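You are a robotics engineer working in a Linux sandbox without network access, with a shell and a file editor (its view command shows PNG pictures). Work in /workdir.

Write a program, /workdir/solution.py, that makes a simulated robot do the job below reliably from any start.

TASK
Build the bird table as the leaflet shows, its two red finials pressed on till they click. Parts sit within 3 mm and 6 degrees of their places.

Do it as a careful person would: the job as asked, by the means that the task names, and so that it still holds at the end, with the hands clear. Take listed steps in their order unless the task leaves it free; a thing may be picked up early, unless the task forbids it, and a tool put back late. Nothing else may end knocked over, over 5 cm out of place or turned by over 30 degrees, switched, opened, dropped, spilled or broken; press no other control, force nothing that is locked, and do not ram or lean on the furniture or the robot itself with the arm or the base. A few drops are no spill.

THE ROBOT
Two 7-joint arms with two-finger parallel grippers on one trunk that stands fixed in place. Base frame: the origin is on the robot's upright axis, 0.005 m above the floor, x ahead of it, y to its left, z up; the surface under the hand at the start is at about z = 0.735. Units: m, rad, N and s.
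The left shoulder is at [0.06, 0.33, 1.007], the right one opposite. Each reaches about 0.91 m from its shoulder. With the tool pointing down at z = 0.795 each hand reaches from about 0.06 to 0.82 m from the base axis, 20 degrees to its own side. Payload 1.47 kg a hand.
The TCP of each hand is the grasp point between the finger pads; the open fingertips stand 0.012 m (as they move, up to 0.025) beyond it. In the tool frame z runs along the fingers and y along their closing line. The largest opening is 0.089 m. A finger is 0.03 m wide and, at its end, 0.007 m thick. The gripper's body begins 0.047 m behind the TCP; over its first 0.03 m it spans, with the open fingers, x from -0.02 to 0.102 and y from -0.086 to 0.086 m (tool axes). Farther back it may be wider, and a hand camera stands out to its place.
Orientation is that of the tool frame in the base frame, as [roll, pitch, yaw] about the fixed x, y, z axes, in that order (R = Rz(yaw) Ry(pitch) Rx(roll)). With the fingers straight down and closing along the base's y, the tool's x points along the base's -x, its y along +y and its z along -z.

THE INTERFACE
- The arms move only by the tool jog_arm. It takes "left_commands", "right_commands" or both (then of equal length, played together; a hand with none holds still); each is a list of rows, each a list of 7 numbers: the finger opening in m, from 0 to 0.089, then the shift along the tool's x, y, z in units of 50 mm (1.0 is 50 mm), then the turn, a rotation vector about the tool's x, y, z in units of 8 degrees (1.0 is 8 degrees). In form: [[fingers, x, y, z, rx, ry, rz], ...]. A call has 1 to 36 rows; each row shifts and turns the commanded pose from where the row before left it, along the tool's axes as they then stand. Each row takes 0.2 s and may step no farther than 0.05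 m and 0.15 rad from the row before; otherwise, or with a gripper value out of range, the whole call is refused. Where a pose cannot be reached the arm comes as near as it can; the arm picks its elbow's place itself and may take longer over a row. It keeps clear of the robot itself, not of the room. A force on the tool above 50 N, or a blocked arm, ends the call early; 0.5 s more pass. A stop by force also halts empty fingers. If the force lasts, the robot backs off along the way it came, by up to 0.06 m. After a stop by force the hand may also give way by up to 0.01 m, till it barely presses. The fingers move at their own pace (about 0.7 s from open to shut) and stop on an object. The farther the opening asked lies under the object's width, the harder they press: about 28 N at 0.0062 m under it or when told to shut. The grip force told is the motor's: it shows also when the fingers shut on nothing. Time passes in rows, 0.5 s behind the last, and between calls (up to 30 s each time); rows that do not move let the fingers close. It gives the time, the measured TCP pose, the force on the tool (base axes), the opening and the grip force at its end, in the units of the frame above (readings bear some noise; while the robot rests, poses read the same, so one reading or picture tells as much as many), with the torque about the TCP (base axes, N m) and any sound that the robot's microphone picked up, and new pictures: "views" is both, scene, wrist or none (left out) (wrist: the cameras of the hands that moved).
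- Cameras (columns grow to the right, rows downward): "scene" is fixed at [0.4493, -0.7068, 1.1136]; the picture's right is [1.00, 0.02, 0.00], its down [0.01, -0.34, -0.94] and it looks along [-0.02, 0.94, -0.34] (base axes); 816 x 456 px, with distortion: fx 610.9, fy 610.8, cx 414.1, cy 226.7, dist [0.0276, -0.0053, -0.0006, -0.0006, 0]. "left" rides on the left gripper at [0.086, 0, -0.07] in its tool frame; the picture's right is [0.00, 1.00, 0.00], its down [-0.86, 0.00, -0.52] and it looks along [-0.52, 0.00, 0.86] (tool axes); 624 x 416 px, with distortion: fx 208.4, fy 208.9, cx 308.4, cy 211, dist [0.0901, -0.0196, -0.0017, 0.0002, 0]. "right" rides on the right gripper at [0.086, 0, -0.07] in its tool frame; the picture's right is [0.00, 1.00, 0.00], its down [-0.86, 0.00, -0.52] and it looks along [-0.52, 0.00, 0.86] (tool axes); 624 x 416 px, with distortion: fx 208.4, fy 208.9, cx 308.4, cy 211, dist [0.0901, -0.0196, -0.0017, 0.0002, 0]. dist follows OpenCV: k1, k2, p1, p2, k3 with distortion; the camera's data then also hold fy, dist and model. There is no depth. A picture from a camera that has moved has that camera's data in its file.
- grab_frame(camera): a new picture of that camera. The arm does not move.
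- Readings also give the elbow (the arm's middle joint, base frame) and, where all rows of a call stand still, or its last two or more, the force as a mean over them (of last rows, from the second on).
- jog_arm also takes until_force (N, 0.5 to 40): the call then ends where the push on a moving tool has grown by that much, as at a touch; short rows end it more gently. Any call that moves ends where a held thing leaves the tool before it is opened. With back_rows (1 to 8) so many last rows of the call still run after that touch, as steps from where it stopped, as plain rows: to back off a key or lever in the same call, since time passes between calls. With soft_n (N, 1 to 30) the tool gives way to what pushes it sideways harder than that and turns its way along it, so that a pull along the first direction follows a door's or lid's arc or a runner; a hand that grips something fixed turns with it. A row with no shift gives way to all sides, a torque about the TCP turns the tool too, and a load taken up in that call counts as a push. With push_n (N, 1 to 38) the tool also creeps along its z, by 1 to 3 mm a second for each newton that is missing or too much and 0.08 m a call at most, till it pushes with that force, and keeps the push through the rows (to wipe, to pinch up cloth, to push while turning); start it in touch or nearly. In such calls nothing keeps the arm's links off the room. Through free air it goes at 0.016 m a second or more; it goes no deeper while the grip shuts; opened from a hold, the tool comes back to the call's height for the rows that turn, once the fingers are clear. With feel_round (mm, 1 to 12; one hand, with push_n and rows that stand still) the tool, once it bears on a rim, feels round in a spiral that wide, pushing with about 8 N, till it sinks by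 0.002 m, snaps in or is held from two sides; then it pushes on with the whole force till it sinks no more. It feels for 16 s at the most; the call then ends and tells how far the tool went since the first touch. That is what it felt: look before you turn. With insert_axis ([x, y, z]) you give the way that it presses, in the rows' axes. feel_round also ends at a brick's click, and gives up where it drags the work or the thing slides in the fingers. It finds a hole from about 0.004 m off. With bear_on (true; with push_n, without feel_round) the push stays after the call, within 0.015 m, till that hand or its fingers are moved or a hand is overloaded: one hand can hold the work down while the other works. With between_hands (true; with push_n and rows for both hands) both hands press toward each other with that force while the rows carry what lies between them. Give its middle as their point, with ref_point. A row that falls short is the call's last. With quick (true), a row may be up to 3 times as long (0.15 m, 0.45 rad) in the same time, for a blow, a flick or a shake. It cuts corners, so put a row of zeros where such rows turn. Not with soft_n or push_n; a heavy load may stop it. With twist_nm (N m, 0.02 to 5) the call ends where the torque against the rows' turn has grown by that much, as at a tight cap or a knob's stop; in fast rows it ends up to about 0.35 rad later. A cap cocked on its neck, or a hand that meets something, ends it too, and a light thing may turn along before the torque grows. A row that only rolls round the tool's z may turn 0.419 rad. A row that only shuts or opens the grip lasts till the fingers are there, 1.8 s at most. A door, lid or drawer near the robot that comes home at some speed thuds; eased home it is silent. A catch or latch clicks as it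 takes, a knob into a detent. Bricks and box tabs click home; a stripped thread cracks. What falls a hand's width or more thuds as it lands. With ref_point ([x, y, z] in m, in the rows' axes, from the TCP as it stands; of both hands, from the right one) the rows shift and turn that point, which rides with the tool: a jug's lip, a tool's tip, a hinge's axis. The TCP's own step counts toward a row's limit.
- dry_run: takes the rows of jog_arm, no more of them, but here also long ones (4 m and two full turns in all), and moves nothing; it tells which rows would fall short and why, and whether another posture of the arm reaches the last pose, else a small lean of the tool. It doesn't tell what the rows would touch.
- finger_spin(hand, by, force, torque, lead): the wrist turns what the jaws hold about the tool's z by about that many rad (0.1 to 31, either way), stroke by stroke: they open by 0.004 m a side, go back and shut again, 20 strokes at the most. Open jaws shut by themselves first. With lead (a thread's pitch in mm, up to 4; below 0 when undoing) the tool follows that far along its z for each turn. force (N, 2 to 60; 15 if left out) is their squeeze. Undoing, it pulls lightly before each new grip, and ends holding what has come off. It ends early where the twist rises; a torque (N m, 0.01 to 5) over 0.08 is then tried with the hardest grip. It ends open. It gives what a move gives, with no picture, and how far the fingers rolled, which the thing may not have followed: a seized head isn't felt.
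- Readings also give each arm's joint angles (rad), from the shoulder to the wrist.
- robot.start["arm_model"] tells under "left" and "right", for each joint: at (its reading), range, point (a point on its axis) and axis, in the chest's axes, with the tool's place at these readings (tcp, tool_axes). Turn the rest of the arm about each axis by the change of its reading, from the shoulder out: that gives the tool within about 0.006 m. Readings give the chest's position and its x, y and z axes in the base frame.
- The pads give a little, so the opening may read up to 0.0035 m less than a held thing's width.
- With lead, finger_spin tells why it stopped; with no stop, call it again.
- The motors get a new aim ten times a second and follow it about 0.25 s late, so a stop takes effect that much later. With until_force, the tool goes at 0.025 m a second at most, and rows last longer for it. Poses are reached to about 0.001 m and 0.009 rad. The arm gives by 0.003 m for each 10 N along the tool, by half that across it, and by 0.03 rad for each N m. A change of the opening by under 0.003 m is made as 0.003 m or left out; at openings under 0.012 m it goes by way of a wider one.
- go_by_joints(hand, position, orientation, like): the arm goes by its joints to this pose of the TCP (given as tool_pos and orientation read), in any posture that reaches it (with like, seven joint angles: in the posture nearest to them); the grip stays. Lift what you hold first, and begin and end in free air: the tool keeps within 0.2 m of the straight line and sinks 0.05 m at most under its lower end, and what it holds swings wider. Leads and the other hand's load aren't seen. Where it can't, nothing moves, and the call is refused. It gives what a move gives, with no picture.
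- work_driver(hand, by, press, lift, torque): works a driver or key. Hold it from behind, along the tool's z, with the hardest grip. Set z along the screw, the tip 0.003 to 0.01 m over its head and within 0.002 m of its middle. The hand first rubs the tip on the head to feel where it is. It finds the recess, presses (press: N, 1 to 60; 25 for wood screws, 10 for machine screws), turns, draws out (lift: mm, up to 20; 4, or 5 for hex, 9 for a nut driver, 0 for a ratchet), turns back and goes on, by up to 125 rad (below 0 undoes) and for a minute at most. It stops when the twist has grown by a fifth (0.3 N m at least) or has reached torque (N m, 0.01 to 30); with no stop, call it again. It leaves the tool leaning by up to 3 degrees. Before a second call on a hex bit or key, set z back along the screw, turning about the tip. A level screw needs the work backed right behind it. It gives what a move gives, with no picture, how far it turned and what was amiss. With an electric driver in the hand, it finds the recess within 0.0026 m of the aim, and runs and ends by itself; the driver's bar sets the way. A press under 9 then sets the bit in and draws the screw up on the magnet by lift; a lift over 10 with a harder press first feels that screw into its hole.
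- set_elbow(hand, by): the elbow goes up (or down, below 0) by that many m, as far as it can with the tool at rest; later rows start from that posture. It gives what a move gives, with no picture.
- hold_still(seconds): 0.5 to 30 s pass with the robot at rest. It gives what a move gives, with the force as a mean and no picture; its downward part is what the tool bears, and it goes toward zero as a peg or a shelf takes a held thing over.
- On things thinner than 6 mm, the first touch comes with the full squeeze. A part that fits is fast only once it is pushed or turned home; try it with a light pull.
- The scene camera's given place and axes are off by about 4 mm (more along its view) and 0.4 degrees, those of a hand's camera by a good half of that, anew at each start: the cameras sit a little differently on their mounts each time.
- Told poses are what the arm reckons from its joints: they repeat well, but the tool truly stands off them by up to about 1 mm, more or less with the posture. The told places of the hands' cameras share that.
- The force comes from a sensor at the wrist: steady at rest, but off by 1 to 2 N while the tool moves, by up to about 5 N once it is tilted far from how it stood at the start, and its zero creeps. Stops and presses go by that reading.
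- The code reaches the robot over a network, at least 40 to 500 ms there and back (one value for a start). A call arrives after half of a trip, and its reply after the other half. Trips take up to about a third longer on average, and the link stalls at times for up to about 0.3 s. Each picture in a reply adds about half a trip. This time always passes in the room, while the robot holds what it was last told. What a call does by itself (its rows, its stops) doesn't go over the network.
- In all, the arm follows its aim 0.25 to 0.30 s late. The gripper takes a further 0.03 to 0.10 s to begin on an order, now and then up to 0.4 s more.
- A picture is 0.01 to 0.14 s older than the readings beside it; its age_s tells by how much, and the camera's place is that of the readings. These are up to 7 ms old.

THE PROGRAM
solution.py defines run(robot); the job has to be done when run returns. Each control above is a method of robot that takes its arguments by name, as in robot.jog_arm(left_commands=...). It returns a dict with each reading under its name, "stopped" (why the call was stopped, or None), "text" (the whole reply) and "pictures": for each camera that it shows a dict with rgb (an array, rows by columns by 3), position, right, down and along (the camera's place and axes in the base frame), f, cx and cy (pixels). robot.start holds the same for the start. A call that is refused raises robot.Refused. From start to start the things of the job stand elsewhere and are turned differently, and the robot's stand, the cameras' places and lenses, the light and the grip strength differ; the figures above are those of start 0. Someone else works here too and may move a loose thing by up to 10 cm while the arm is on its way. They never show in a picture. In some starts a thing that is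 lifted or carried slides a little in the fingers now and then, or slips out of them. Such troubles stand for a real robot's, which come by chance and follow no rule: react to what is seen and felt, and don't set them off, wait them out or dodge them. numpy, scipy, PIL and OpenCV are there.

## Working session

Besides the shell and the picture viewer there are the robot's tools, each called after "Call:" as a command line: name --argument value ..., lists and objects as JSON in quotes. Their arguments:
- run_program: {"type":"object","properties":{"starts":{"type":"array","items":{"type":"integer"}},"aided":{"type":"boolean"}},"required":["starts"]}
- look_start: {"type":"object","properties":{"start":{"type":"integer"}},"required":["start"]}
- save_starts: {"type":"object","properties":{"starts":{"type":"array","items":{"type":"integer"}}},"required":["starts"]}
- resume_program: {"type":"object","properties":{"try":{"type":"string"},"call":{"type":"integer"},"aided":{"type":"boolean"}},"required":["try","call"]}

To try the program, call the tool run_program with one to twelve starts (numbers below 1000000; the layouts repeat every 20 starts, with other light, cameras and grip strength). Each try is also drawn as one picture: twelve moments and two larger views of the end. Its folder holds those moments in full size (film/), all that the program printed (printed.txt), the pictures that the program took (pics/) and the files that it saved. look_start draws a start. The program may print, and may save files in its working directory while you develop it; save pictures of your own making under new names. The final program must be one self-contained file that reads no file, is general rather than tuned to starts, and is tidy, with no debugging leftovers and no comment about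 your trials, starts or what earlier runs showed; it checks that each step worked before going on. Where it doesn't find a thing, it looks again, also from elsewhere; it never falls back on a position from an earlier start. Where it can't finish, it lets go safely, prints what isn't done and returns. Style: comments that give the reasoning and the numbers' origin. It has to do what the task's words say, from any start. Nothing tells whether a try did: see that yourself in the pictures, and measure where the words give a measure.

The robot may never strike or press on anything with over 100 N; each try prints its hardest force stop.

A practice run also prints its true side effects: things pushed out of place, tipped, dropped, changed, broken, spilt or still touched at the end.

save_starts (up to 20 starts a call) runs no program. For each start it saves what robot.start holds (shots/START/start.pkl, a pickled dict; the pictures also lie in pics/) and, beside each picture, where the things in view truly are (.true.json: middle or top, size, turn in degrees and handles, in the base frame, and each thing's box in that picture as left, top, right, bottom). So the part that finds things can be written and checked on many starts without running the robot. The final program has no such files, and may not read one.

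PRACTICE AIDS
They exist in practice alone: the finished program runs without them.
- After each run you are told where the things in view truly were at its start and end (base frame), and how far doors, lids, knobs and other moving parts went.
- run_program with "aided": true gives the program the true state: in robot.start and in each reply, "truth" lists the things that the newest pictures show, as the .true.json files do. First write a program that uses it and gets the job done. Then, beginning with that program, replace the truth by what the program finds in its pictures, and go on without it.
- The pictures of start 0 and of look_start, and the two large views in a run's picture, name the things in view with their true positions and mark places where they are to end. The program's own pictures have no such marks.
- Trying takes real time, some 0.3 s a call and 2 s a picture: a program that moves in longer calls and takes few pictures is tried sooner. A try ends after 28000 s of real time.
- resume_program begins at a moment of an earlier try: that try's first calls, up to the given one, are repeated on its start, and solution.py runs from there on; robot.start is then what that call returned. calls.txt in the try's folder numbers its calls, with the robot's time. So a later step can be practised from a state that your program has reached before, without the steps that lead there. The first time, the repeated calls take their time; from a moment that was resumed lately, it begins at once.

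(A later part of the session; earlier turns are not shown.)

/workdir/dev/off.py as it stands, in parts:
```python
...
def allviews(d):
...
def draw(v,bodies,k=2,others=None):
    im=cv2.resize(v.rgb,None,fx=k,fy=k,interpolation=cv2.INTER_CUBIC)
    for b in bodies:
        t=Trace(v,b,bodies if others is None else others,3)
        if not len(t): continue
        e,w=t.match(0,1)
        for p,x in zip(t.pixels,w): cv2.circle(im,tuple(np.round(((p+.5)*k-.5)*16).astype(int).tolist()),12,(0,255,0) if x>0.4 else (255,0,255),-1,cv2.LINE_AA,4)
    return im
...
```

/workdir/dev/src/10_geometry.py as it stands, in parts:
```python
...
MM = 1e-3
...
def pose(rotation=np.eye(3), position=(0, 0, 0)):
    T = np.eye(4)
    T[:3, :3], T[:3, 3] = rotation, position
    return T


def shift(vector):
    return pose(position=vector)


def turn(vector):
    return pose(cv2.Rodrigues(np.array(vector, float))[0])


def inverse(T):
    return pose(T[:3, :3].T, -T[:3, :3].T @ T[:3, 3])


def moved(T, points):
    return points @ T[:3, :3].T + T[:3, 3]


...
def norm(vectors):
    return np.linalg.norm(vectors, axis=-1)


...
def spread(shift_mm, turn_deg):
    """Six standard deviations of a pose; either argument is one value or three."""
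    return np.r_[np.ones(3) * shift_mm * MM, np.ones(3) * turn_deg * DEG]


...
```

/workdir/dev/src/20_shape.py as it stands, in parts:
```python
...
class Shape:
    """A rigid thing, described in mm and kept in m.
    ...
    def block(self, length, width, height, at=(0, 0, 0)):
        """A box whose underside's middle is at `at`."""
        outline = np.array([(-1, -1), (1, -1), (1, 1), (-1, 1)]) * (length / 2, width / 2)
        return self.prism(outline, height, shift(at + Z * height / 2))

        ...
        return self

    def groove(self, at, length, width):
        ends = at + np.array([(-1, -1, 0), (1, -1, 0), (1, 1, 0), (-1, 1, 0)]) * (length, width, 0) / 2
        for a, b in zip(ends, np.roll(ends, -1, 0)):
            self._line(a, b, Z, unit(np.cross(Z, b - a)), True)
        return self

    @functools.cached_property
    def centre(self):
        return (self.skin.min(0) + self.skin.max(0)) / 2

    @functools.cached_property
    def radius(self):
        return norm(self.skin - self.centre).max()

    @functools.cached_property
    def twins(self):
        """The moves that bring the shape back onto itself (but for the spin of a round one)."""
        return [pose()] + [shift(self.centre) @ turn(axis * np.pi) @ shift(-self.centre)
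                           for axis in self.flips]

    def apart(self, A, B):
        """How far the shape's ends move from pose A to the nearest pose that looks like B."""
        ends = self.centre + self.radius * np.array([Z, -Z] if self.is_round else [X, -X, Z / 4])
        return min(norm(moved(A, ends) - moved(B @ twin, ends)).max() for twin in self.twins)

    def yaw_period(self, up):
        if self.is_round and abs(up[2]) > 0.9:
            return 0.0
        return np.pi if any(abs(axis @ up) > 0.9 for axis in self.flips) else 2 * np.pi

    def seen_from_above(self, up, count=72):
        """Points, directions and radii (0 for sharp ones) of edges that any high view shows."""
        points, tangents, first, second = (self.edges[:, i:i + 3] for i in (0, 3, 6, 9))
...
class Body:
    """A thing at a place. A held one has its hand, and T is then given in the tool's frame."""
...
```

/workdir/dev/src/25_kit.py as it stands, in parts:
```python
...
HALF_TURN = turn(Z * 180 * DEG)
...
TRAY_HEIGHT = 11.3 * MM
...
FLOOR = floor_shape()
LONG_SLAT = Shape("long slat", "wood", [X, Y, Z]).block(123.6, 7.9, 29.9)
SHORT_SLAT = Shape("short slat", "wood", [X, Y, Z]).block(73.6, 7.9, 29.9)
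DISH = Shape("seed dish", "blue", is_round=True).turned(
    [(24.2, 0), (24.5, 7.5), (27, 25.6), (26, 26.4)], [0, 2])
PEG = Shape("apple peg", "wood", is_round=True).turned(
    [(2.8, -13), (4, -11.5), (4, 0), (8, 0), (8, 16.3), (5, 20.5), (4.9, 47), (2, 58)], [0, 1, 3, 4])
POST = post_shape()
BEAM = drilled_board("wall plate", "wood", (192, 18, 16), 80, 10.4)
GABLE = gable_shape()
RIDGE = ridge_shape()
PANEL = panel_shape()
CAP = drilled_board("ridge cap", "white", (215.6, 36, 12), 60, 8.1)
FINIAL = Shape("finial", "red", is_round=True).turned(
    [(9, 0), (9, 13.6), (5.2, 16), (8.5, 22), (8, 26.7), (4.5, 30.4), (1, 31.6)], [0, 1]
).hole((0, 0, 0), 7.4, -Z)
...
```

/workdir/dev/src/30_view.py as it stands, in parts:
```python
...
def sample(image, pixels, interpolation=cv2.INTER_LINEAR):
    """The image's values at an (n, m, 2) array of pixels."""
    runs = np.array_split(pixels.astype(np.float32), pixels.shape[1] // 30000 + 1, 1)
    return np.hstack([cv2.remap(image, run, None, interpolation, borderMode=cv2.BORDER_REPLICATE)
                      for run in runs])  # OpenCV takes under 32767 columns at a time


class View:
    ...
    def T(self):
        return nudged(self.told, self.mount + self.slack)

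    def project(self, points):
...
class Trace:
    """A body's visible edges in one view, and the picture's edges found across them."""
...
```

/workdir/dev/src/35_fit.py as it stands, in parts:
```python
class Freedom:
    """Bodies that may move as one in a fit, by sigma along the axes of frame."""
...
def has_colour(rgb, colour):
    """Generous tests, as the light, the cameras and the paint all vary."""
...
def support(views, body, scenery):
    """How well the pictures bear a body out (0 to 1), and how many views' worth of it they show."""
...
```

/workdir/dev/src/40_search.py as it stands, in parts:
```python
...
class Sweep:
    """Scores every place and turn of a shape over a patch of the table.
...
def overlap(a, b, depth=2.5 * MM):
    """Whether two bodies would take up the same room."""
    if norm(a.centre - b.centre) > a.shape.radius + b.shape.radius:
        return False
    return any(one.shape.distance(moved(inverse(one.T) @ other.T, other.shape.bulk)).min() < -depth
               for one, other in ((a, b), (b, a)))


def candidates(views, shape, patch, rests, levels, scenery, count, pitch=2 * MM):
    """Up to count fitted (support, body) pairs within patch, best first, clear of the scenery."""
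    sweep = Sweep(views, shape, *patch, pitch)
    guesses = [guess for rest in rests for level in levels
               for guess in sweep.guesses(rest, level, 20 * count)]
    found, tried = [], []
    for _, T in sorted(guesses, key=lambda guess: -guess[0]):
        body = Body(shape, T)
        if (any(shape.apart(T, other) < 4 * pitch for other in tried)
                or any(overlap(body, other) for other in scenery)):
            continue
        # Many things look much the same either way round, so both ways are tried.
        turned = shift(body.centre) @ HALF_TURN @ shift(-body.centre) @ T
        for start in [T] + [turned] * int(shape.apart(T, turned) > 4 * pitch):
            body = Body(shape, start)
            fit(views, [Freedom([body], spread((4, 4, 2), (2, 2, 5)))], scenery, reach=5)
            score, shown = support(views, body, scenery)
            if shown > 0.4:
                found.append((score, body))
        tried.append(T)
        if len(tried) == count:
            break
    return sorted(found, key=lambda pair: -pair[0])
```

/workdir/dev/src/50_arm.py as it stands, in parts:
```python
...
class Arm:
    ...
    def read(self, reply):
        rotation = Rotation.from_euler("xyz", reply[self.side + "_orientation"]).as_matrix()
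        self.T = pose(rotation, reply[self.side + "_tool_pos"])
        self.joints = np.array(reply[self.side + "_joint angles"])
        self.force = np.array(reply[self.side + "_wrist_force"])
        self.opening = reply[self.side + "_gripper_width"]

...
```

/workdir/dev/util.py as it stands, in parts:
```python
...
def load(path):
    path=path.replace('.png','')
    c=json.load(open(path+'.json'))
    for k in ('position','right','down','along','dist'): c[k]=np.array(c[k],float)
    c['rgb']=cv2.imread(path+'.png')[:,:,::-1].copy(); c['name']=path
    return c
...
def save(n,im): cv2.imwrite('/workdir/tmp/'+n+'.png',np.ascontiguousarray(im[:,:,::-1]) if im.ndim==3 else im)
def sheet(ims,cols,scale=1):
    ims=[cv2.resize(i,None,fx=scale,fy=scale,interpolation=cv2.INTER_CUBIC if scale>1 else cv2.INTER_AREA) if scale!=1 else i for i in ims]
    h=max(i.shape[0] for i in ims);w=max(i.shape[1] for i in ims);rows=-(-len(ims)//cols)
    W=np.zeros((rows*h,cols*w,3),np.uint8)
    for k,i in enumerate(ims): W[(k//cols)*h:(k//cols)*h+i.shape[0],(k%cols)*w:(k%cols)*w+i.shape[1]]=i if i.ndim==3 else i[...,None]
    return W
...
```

```bash
cd /workdir/dev; python - <<'EOF'
p='src/20_shape.py'; s=open(p).read()
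s=s.replace('''    def apart(self, A, B):''','''    @functools.cached_property
    def rests(self):
        """The ways it can lie on a flat top, as turns: upright first, then the lowest ones."""
        planes = ConvexHull(self.skin).equations
        depths = planes[:, :3] @ self.centre + planes[:, 3]
        feet = self.centre - depths[:, None] * planes[:, :3]
        stable = (feet @ planes[:, :3].T + planes[:, 3]).max(1) < 0.01 * MM
        rests = [pose()]
        for up in -planes[stable, :3][np.argsort(-depths[stable])]:
            if not any(self.same_way_up(up, rest[2, :3]) for rest in rests):
                rests.append(turn_onto(up, Z))
        return rests

    def same_way_up(self, one, other):
        if self.is_round:
            return abs(one[2] - other[2]) < 0.15
        return any(one @ twin[:3, :3] @ other > 0.98 for twin in self.twins)

    def apart(self, A, B):''')
open(p,'w').write(s)
p='src/10_geometry.py'; s=open(p).read()
s=s.replace('''def inverse(T):''','''def turn_onto(a, b):
    """The shortest turn that takes the direction a to b."""
    axis = np.cross(a, b) + 1e-9 * np.cross(a, (0.1, 1, 0))  # opposites need some axis too
    return turn(axis / np.linalg.norm(axis) * np.arccos(np.clip(a @ b, -1, 1)))


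def inverse(T):''')
open(p,'w').write(s)
EOF
cat > t4.py <<'EOF'
from off import *
SLAB=Shape("tray","grey",[Z]).block(329.6,299.6,11.3)
KIT=[(PANEL,2),(CAP,1),(DISH,1),(POST,4),(RIDGE,1),(BEAM,2),(GABLE,2),(LONG_SLAT,2),(SHORT_SLAT,2),(PEG,1),(FINIAL,2)]
if len(sys.argv)==1:
  for sh,n in KIT: print(sh.name,[r[2,:3].round(2).tolist() for r in sh.rests],len(sh.skin))
for d in sys.argv[1:]:
    R,rig,V=allviews('00[67]_start'+d); tr=R[0][2]['truth']
    wide=[V[i] for i in (0,1,2,3,4,10,11)]
    t=time.time(); patch=((0.25,-0.55),(0.85,0.85))
    print('==',d)
    fl=candidates(wide,FLOOR,patch,[pose()],0.735+np.arange(-1,3)*TRAY_HEIGHT*0.75,[],2,4*MM)[0][1]
    fit(wide,[Freedom([fl],spread(10,(0.3,0.3,5)))],[],4,True)
    z=fl.T[2,3]; B=[fl]
    for i in range(2): B.append(candidates(wide,SLAB,patch,[pose()],[z],B,2,4*MM)[0][1])
    W=[V[i] for i in (0,1,2,3,4,5,6,7,8,10,11,12,13,14,15)]
    fit(W,[Freedom([b],spread(10,(0.3,0.3,5))) for b in B],B,8,True)
    z=fl.T[2,3]
    N=[V[i] for i in (0,5,6,7,8,12,13,14,15)]
    c=np.array([b.centre for b in B]); patch=(c.min(0)-0.25,c.max(0)+0.25)
    for sh,n in KIT:
        t=time.time()
        C=candidates(N,sh,patch,sh.rests if sh is FINIAL else sh.rests[:1],z+np.array([0,1,1.5])*TRAY_HEIGHT,B,n+3,3*MM)
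        got=[];rest=[]
        for s,b in C:
            if not any(overlap(b,o) or sh.apart(b.T,o.T)<0.01 for o in got) :
                if len(got)<n: got.append(b); b.s=s
                else: rest.append(s)
        B+=got
        print(sh.name,np.array([b.s for b in got]),np.array(rest[:1]),round(time.time()-t,1),end='; ')
    fit(W,[Freedom([b],spread(3,2)) for b in B],B,3,True)
    print('\n',np.array([support(N,b,B)[0] for b in B]))
    print(np.array([moved(b.T,b.shape.skin)[:,2].min()-fl.T[2,3] for b in B])/MM)
    save('d'+d,sheet([draw(v,B,1.5) for v in (N[1],N[3],N[5],N[7])],2))
    pickle.dump(([(b.shape.name,b.T) for b in B],rig.mounts,[v.slack for v in V]),open(f'/workdir/tmp/scene{d}.pkl','wb'))
EOF
python t4.py; export OMP_NUM_THREADS=1 OPENBLAS_NUM_THREADS=1; python t4.py 21 22 23 > /tmp/o1 & python t4.py 27 28 29  >/tmp/o2; wait; cat /tmp/o1 /tmp/o2 | sed 's/np.float64//g; s/array//g'
```

```text
roof panel [[0.0, 0.0, 1.0], [-0.0, -0.0, -1.0], [-0.0, 1.0, -0.03]] 936
ridge cap [[0.0, 0.0, 1.0], [-0.0, 1.0, 0.0], [1.0, -0.0, 0.0]] 528
seed dish [[0.0, 0.0, 1.0], [-0.0, -0.0, -1.0], [-0.06, -0.99, 0.11]] 624
post [[0.0, 0.0, 1.0], [-0.99, 0.11, -0.0], [-0.0, -0.0, -1.0]] 1356
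ridge beam [[0.0, 0.0, 1.0], [-0.0, 1.0, -0.0], [-0.0, -0.0, -1.0], [-1.0, -0.0, 0.0]] 788
wall plate [[0.0, 0.0, 1.0], [-0.0, 1.0, 0.0], [1.0, -0.0, 0.0]] 448
gable [[0.0, 0.0, 1.0], [-0.0, -1.0, 0.0], [-0.0, -0.0, -1.0]] 658
long slat [[0.0, 0.0, 1.0], [-0.0, 1.0, 0.0], [1.0, -0.0, 0.0]] 420
short slat [[0.0, 0.0, 1.0], [-0.0, 1.0, 0.0], [1.0, -0.0, 0.0]] 276
apple peg [[0.0, 0.0, 1.0], [-0.61, 0.79, -0.1], [-0.0, -0.0, -1.0]] 544
finial [[0.0, 0.0, 1.0], [0.79, 0.61, -0.06], [-0.0, -0.0, -1.0]] 416
== 21
roof panel [0.66 0.55] [] 1.4; ridge cap [0.67] [] 0.7; seed dish [0.54] [0.05] 0.3; post [0.61 0.59 0.58 0.57] [0.19] 1.8; ridge beam [0.72] [0.21] 1.7; wall plate [0.89 0.84] [] 1.0; gable [0.7  0.69] [] 9.3; long slat [0.76 0.75] [0.37] 0.7; short slat [0.77 0.74] [0.33] 0.7; apple peg [0.71] [0.35] 1.2; finial [0.81 0.8 ] [] 1.2; 
 [0.86 0.77 0.69 0.67 0.58 0.72 0.53 0.61 0.6  0.57 0.57 0.75 0.89 0.89 0.72 0.7  0.76 0.77 0.78 0.77 0.71 0.81 0.81]
[-0.02 -1.05 -1.15  9.97 10.55  9.71 10.29 12.32 12.16 12.29 12.23 10.61 10.86 10.88 10.93 10.77 10.89 10.94 11.02 10.95 12.15 11.11 11.  ]
== 22
roof panel [0.66 0.61] [] 1.3; ridge cap [0.69] [] 0.5; seed dish [0.46] [0.11] 0.2; post [0.57 0.51 0.5  0.49] [0.18] 1.8; ridge beam [0.65] [0.24] 1.7; wall plate [0.79 0.78] [] 0.9; gable [0.69 0.68] [0.15] 8.8; long slat [0.76 0.76] [0.37] 0.7; short slat [0.77 0.67] [0.38] 0.7; apple peg [0.61] [0.32] 1.2; finial [0.8  0.77] [] 1.1; 
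 [0.82 0.68 0.7  0.67 0.63 0.71 0.48 0.57 0.53 0.5  0.51 0.64 0.79 0.83 0.71 0.69 0.79 0.78 0.8  0.72 0.6  0.79 0.81]
[-0.31 -1.81 -1.65 10.14 10.49 16.79  8.96 11.98 12.35 11.64 12.44 10.56 10.53 10.21 10.31 10.53 10.39 10.25  9.98  9.78 11.22 11.11 11.1 ]
== 23
roof panel [0.67 0.61] [] 1.4; ridge cap [0.66] [0.33] 0.7; seed dish [0.44] [0.16] 0.2; post [0.57 0.56 0.54 0.52] [0.28] 1.7; ridge beam [0.58] [0.24] 1.5; wall plate [0.77 0.76] [0.22] 0.9; gable [0.67 0.63] [0.21] 10.2; long slat [0.64 0.63] [0.41] 0.8; short slat [0.72 0.61] [0.4] 0.7; apple peg [0.6] [0.24] 1.2; finial [0.6  0.46] [] 1.1; 
 [0.75 0.71 0.73 0.69 0.62 0.66 0.49 0.57 0.55 0.54 0.52 0.58 0.78 0.76 0.68 0.64 0.65 0.67 0.73 0.69 0.61 0.6  0.45]
[-0.15 -1.97 -1.42 10.31 11.02 16.28  9.02 12.3  12.04 11.98 12.27 10.56 10.51 10.68 10.42 10.43 10.41 10.53  9.97 10.44 11.32 10.96 10.96]
== 27
roof panel [0.63 0.62] [] 1.4; ridge cap [0.69] [] 0.6; seed dish [0.61] [0.06] 0.2; post [0.56 0.54 0.52 0.49] [0.26] 1.8; ridge beam [0.6] [0.22] 1.7; wall plate [0.76 0.71] [0.31] 1.0; gable [0.65 0.63] [0.16] 11.0; long slat [0.72 0.69] [0.33] 0.8; short slat [0.8  0.78] [0.33] 0.7; apple peg [0.68] [0.35] 1.2; finial [0.71 0.58] [] 1.1; 
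 [0.76 0.71 0.7  0.63 0.61 0.7  0.63 0.54 0.56 0.53 0.52 0.63 0.79 0.71 0.68 0.64 0.77 0.73 0.8  0.77 0.69 0.73 0.56]
[-0.05 -0.77 -0.86 10.74 10.56 16.34  9.2  12.18 12.26 11.92 12.06  9.94  9.91 10.36 10.69 10.5  10.55 10.53 10.05  9.69 11.12 -0.85 19.03]
== 28
roof panel [0.63 0.6 ] [] 1.3; ridge cap [0.84] [] 0.6; seed dish [0.41] [0.06] 0.3; post [0.58 0.56 0.52 0.52] [0.17] 1.8; ridge beam [0.59] [0.25] 1.5; wall plate [0.83 0.79] [] 0.8; gable [0.7  0.66] [0.17] 9.1; long slat [0.8  0.79] [] 0.7; short slat [0.73 0.7 ] [0.46] 0.7; apple peg [0.59] [0.28] 1.1; finial [0.75 0.48] [] 1.2; 
 [0.8  0.71 0.75 0.65 0.6  0.84 0.43 0.58 0.57 0.54 0.52 0.6  0.83 0.8  0.7  0.66 0.81 0.8  0.75 0.73 0.59 0.74 0.51]
[-0.07 -1.22 -0.83 10.47 10.3  16.44 10.41 12.25 12.4  12.24 12.35 10.38 10.55 10.45 10.95 10.79 10.94 11.   10.75 10.76 11.43 11.2  -0.03]
== 29
roof panel [0.69 0.63] [] 1.2; ridge cap [0.77] [0.24] 0.6; seed dish [0.57] [0.06] 0.2; post [0.68 0.62 0.61 0.6 ] [0.32] 1.6; ridge beam [0.67] [0.18] 1.6; wall plate [0.85 0.8 ] [0.23] 0.9; gable [0.74 0.71] [0.16] 8.4; long slat [0.76 0.73] [0.39] 0.7; short slat [0.73 0.69] [0.31] 0.7; apple peg [0.71] [0.32] 1.1; finial [0.75 0.74] [] 1.1; 
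 [0.84 0.71 0.81 0.69 0.64 0.79 0.59 0.68 0.62 0.61 0.6  0.7  0.84 0.8  0.75 0.73 0.76 0.73 0.71 0.67 0.72 0.77 0.75]
[-0.19 -1.18 -0.66 10.7  10.38 -1.11 10.49 11.98 12.25 11.89 12.06  9.99  9.98 10.61 10.77 10.62 10.94 11.06 10.68 10.64 11.38 10.73 11.03]
```

View /workdir/tmp/d23.png

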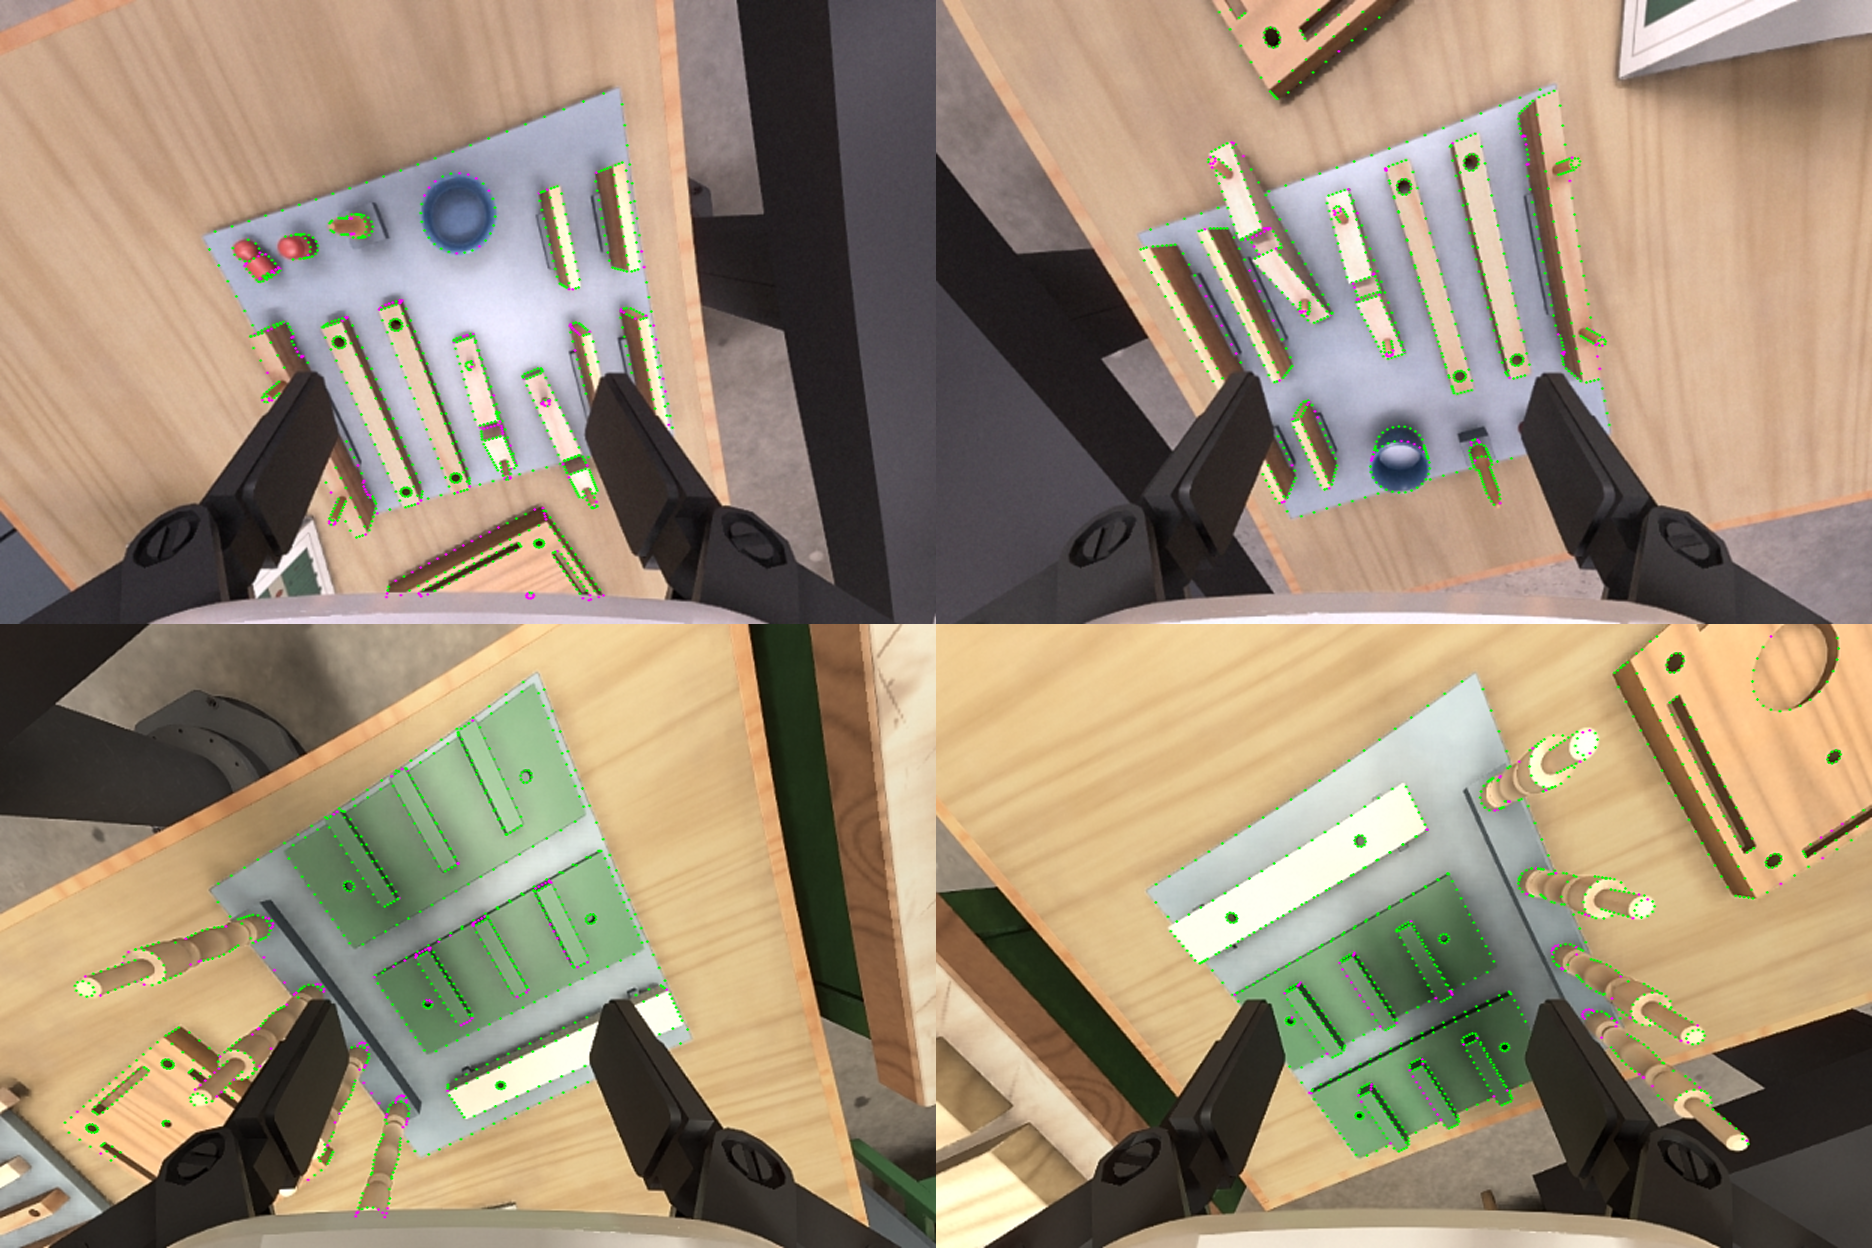

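```bash
cd /workdir/dev; python - <<'EOF'
p='src/40_search.py'; s=open(p).read()
i=s.index('def candidates(')
s=s[:i]+'''def candidates(views, shape, patch, rests, levels, scenery, count):
    """Fitted (support, body) pairs in a patch, best first, clear of the scenery and each other.

    For each way of lying, the count best guesses are followed up.
    """
    pitch = np.clip(shape.radius / 15, 1.5 * MM, 3.5 * MM)
    sweep = Sweep(views, shape, *patch, pitch)
    swivel = 0.3 / shape.radius  # degrees that move its ends by 5 mm
    found = []
    for rest in rests:
        guesses = [guess for level in levels for guess in sweep.guesses(rest, level, 20 * count)]
        tried = []
        for _, T in sorted(guesses, key=lambda guess: -guess[0]):
            guess = Body(shape, T)
            if (any(shape.apart(T, other) < 4 * pitch for other in tried)
                    or any(overlap(guess, other, 4 * MM) for other in scenery)):
                continue
            # Many things look much the same either way round, so both ways are tried.
            turned = shift(guess.centre) @ HALF_TURN @ shift(-guess.centre) @ T
            for start in [T] + [turned] * int(shape.apart(T, turned) > 4 * pitch):
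                body = Body(shape, start)
                fit(views, [Freedom([body], spread(4, (2, 2, swivel + 2)))], scenery, reach=5)
                score, shown = support(views, body, scenery)
                if shown > 0.4:
                    found.append((score, body))
            tried.append(T)
            if len(tried) == count:
                break
    best = []
    for score, body in sorted(found, key=lambda pair: -pair[0]):
        if not any(overlap(body, other) for other in scenery + [pair[1] for pair in best]):
            best.append((score, body))
    return best


'''
open(p,'w').write(s)
EOF
sed -i 's/,2,4\*MM)/,2)/g; s/n+3,3\*MM)/2*n+2)/' t4.py
export OMP_NUM_THREADS=1 OPENBLAS_NUM_THREADS=1; python t4.py 0 21 22 23 24 25 26 > /tmp/o1 & python t4.py 27 28 29 30 31 32 >/tmp/o2; wait; cat /tmp/o1 /tmp/o2 | grep -v '^ \[' | sed 's/roof panel\|ridge \|seed \|wall \|apple //g'
```

```text
== 0
 [0.65 0.59] [] 1.3; cap [0.77] [] 0.5; dish [0.49] [0.06] 0.3; post [0.61 0.58 0.56 0.56] [0.23] 1.9; beam [0.63] [0.29] 1.5; plate [0.84 0.81] [] 0.8; gable [0.7 0.7] [0.16] 9.0; long slat [0.74 0.71] [0.44] 0.8; short slat [0.84 0.77] [0.42] 0.8; peg [0.71] [0.32] 1.2; finial [0.73 0.7 ] [0.1] 3.9; 
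[-0.18 -1.03 -0.69 10.2  10.21 16.43 11.06 12.45 12.49 12.28 12.48 10.65 10.89 10.81 11.05 10.97 11.22 10.98 11.37 10.83 12.52 11.7  11.54]
== 21
 [0.66 0.54] [] 1.5; cap [0.67] [0.18] 0.6; dish [0.53] [0.06] 0.3; post [0.61 0.59 0.58 0.58] [0.19] 1.9; beam [0.72] [0.29] 1.5; plate [0.89 0.85] [0.27] 0.8; gable [0.7  0.69] [0.13] 8.8; long slat [0.75 0.75] [0.46] 0.8; short slat [0.77 0.75] [0.4] 0.8; peg [0.71] [0.35] 1.3; finial [0.81 0.8 ] [0.24] 3.5; 
[-0.02 -1.05 -1.15  9.97 10.55  9.71 10.3  12.32 12.14 12.29 12.22 10.62 10.86 10.89 10.93 10.77 10.95 10.89 11.03 10.96 12.15 11.12 11.01]
== 22
 [0.66 0.61] [] 1.4; cap [0.69] [0.33] 0.5; dish [0.45] [0.04] 0.3; post [0.57 0.51 0.5  0.48] [0.17] 1.9; beam [0.65] [0.25] 1.5; plate [0.79 0.78] [0.24] 0.9; gable [0.69 0.67] [0.14] 9.0; long slat [0.76 0.7 ] [0.42] 0.8; short slat [0.78 0.7 ] [] 0.7; peg [0.6] [0.32] 1.2; finial [0.78 0.77] [0.14] 3.0; 
[-0.31 -1.82 -1.62 10.13 10.49 16.8   8.94 11.98 12.36 11.64 12.44 10.54 10.5  10.18 10.3  10.51 10.38  9.74  9.96  9.75 11.18 11.08 11.07]
== 23
 [0.67 0.6 ] [] 1.2; cap [0.67] [0.28] 0.6; dish [0.46] [0.05] 0.3; post [0.57 0.55 0.54 0.53] [0.28] 2.0; beam [0.59] [0.22] 1.6; plate [0.77 0.75] [0.26] 0.9; gable [0.67 0.64] [0.19] 10.5; long slat [0.66 0.63] [0.28] 0.8; short slat [0.71 0.62] [0.45] 0.7; peg [0.61] [0.23] 1.1; finial [0.61 0.46] [0.13] 2.9; 
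[-0.15 -1.81 -1.45 10.37 11.01 16.37  9.47 12.3  12.07 12.   12.28 10.53 10.53 10.73 10.44 10.45 10.42 10.59 10.01 10.46 11.34 11.03 11.04]
== 24
 [0.62 0.58] [] 1.3; cap [0.81] [] 0.6; dish [0.59] [0.08] 0.3; post [0.53 0.51 0.49 0.38] [0.16] 1.9; beam [0.68] [0.15] 1.6; plate [0.9  0.86] [0.3] 0.9; gable [0.73 0.7 ] [0.18] 10.5; long slat [0.81 0.71] [0.37] 0.8; short slat [0.81 0.72] [] 0.7; peg [0.73] [0.17] 1.2; finial [0.79 0.72] [] 3.4; 
[-0.45 -1.86 -0.82 10.61 11.05 12.11  9.47 12.69 13.13 12.23 19.05  9.75  9.75  9.89 10.14 10.17 10.17  9.94  9.79  9.83 10.6  -1.05 10.15]
== 25
 [0.7  0.67] [] 1.3; cap [0.73] [0.19] 0.5; dish [0.46] [0.05] 0.3; post [0.61 0.6  0.59 0.59] [0.22] 1.8; beam [0.66] [0.26] 1.4; plate [0.84 0.8 ] [0.28] 0.8; gable [0.68 0.65] [0.17] 10.1; long slat [0.79 0.73] [0.39] 0.9; short slat [0.75] [] 0.8; peg [0.66] [0.3] 1.3; finial [0.78 0.75] [0.19] 3.6; 
[-0.11 -0.72 -1.17 10.46 10.54 16.63  9.31 12.   11.88 11.85 11.94 10.26 10.53 10.62 10.82 10.82 10.82 10.67 10.67 11.38 11.07 11.04]
== 26
 [0.64 0.57] [] 1.2; cap [0.76] [] 0.5; dish [0.42] [0.06] 0.3; post [0.59 0.57 0.55 0.55] [0.23] 1.7; beam [0.64] [0.29] 1.4; plate [0.86 0.83] [0.32] 0.8; gable [0.69 0.66] [] 8.0; long slat [0.74 0.72] [0.45] 0.7; short slat [0.78 0.73] [0.45] 0.7; peg [0.68] [0.34] 1.1; finial [0.75 0.56] [0.12] 3.1; 
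[-0.05 -0.55 -2.2  10.   10.23  9.85 10.94 12.31 12.33 12.18 12.09 10.44 10.66 10.55 10.64 10.71 10.9  10.87 10.95 11.16 11.98 11.29 11.43]
== 27
 [0.63 0.61] [] 1.3; cap [0.69] [0.3] 0.5; dish [0.61] [0.04] 0.3; post [0.56 0.54 0.54 0.52] [0.26] 1.7; beam [0.6] [0.22] 1.5; plate [0.76 0.71] [0.37] 0.8; gable [0.65 0.64] [0.17] 10.4; long slat [0.72 0.68] [0.3] 0.8; short slat [0.79 0.78] [0.32] 0.7; peg [0.68] [0.35] 1.2; finial [0.82 0.72] [0.22] 3.1; 
[-0.05 -0.76 -0.85 10.74 10.56 16.34  9.21 12.17 12.26 12.04 11.91  9.96  9.92 10.37 10.7  10.49 10.54 10.53 10.09  9.7  11.13 10.58 -0.82]
== 28
 [0.63 0.6 ] [] 1.5; cap [0.84] [] 0.5; dish [0.4] [0.05] 0.3; post [0.58 0.56 0.52 0.52] [0.21] 1.7; beam [0.59] [0.21] 1.3; plate [0.83 0.79] [] 0.8; gable [0.7  0.66] [] 8.7; long slat [0.8  0.79] [0.48] 0.7; short slat [0.73 0.7 ] [] 0.7; peg [0.59] [0.13] 1.2; finial [0.75 0.49] [0.14] 3.6; 
[-0.07 -1.23 -0.83 10.46 10.3  16.44 10.43 12.25 12.4  12.24 12.35 10.37 10.55 10.48 10.94 10.79 10.93 10.99 10.74 10.76 11.42 11.19 -0.04]
== 29
 [0.69 0.63] [] 1.4; cap [0.78] [0.24] 0.6; dish [0.57] [] 0.3; post [0.68 0.62 0.6  0.6 ] [0.32] 1.9; beam [0.67] [0.19] 1.5; plate [0.85 0.8 ] [0.26] 0.8; gable [0.74 0.71] [0.13] 8.9; long slat [0.77 0.73] [0.44] 0.8; short slat [0.72 0.36] [] 0.8; peg [0.71] [0.37] 1.3; finial [0.75 0.75] [0.13] 3.0; 
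[-0.19 -1.18 -0.72 10.7  10.38 -1.13 10.49 11.98 12.25 11.88 12.06 10.11  9.97 10.59 10.78 10.62 10.95 11.07 10.69 10.53 11.35 10.67 10.98]
== 30
 [0.7  0.65] [] 1.2; cap [0.71] [0.18] 0.5; dish [0.58] [0.06] 0.3; post [0.67 0.62 0.57 0.55] [0.2] 1.9; beam [0.72] [0.32] 1.5; plate [0.85 0.84] [0.27] 0.8; gable [0.72 0.72] [0.21] 9.4; long slat [0.78 0.74] [0.24] 0.7; short slat [0.77 0.76] [] 0.7; peg [0.76] [0.23] 1.2; finial [0.77 0.66] [0.13] 2.4; 
[-0.05 -1.09 -1.09 10.36 10.59 10.52 10.18 12.08 12.2  12.27 12.33 10.49 10.71 10.92 10.73 10.77 10.57 10.8  10.45 10.54 11.42 10.64 11.37]
== 31
 [0.68 0.63] [] 1.3; cap [0.63] [] 0.5; dish [0.4] [0.03] 0.3; post [0.61 0.61 0.59 0.57] [0.25] 2.3; beam [0.7] [0.35] 1.9; plate [0.9  0.88] [0.28] 1.0; gable [0.75 0.74] [0.23] 10.5; long slat [0.79 0.76] [0.46] 0.8; short slat [0.76 0.74] [] 0.8; peg [0.62] [0.28] 1.5; finial [0.7  0.59] [0.1] 3.0; 
[-0.12 -1.39 -0.7  10.85 10.78 10.25 10.75 12.49 12.53 12.49 12.36 10.03 10.35  9.91 10.9  10.77 10.95 10.77 10.63 10.64 11.49 -0.86 10.64]
== 32
 [0.66 0.64] [] 1.3; cap [0.65] [0.22] 0.5; dish [0.48] [0.05] 0.3; post [0.63 0.62 0.6  0.55] [0.32] 1.9; beam [0.7] [] 1.4; plate [0.89 0.82] [] 0.8; gable [0.65 0.65] [0.17] 9.4; long slat [0.66 0.61] [0.24] 0.7; short slat [0.67 0.62] [] 0.7; peg [0.73] [0.26] 1.3; finial [0.82 0.58] [0.12] 3.2; 
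[-0.14 -0.83 -0.94  9.6   9.15 15.92 10.67 11.98 12.03 12.02 11.88 10.69 10.66 11.   10.75 10.8  11.08 10.73 11.28 10.67 12.27 11.54  0.4 ]
```

```bash
cd /workdir/dev; cat >> off.py <<'EOF'
def loadscene(d):
    R,rig,V=allviews('00[67]_start'+str(d))
    B,m,sl=pickle.load(open(f'/workdir/tmp/scene{d}.pkl','rb'))
    for k in m: rig.mounts[k][:]=m[k]
    for v,s in zip(V,sl): v.slack[:]=s
    S={s.name:s for s in globals().values() if isinstance(s,Shape)}; S.setdefault('tray',Shape("tray","grey",[Z]).block(329.6,299.6,11.3))
    return R,rig,V,[Body(S[n],T) for n,T in B]
EOF
cat > t5.py <<'EOF'
from off import *
import collections
St=collections.defaultdict(list); crops=[]
for d in [0]+list(range(21,33)):
    R,rig,V,B=loadscene(d)
    for b in B:
        P=[]
        for v in V[1:]:
            t=Trace(v,b,B,2)
            if len(t): P.append(sample(v.rgb,(t.pixels-2*t.normals)[None])[0])
        P=np.vstack(P)+4.; St[b.shape.name].append(np.r_[[x for f in(P[:,0]/P[:,1],P[:,0]/P[:,2],P[:,1]/P[:,2],P[:,1]) for x in np.percentile(f,(15,85))],has_colour(P-4,b.shape.colour).mean()])
        if b.shape in(FINIAL,DISH) and d in(23,28,31):
            for v in V[5:9]:
                p=v.project(b.centre)*5; im=draw(v,[b],5,B); crops.append(cv2.getRectSubPix(im,(300,300),tuple(p)))
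for k,s in St.items(): print(f'{k:12}','r/g r/b g/b g',np.array([np.min(s,0)[i] if i%2==0 else np.max(s,0)[i] for i in range(9)]))
save('a',sheet(crops,8,0.8))
EOF
python t5.py
```

```text
floor        r/g r/b g/b g [  1.16   1.44   1.48   2.33   1.14   1.62  94.6  222.     0.99]
tray         r/g r/b g/b g [  0.91   1.17   0.88   1.36   0.9    1.24  98.05 238.     0.79]
roof panel   r/g r/b g/b g [  0.63   0.94   0.87   1.23   1.09   1.58  69.   252.     0.78]
ridge cap    r/g r/b g/b g [  0.99   1.13   1.     1.35   1.     1.21 109.45 259.     0.82]
seed dish    r/g r/b g/b g [  0.6    0.94   0.44   0.88   0.71   0.98  66.   162.     0.63]
post         r/g r/b g/b g [  1.     1.45   1.04   2.25   1.02   1.73  82.1  258.     0.78]
ridge beam   r/g r/b g/b g [  1.12   1.71   1.37   3.03   1.14   1.86  74.   229.     0.98]
wall plate   r/g r/b g/b g [  1.01   1.5    1.22   2.06   1.1    1.5   92.   256.95   0.94]
gable        r/g r/b g/b g [  1.01   1.48   1.13   2.2    1.04   1.6   79.   256.     0.9 ]
long slat    r/g r/b g/b g [  1.     1.69   1.21   2.39   1.11   1.7   58.   259.     0.83]
short slat   r/g r/b g/b g [  0.94   1.69   0.86   2.37   0.92   1.67  55.   259.     0.55]
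apple peg    r/g r/b g/b g [  1.28   1.77   1.76   3.47   1.25   2.23  77.   166.     0.96]
finial       r/g r/b g/b g [  1.65   3.08   1.56   7.78   0.8    3.37  35.   143.     0.81]
```

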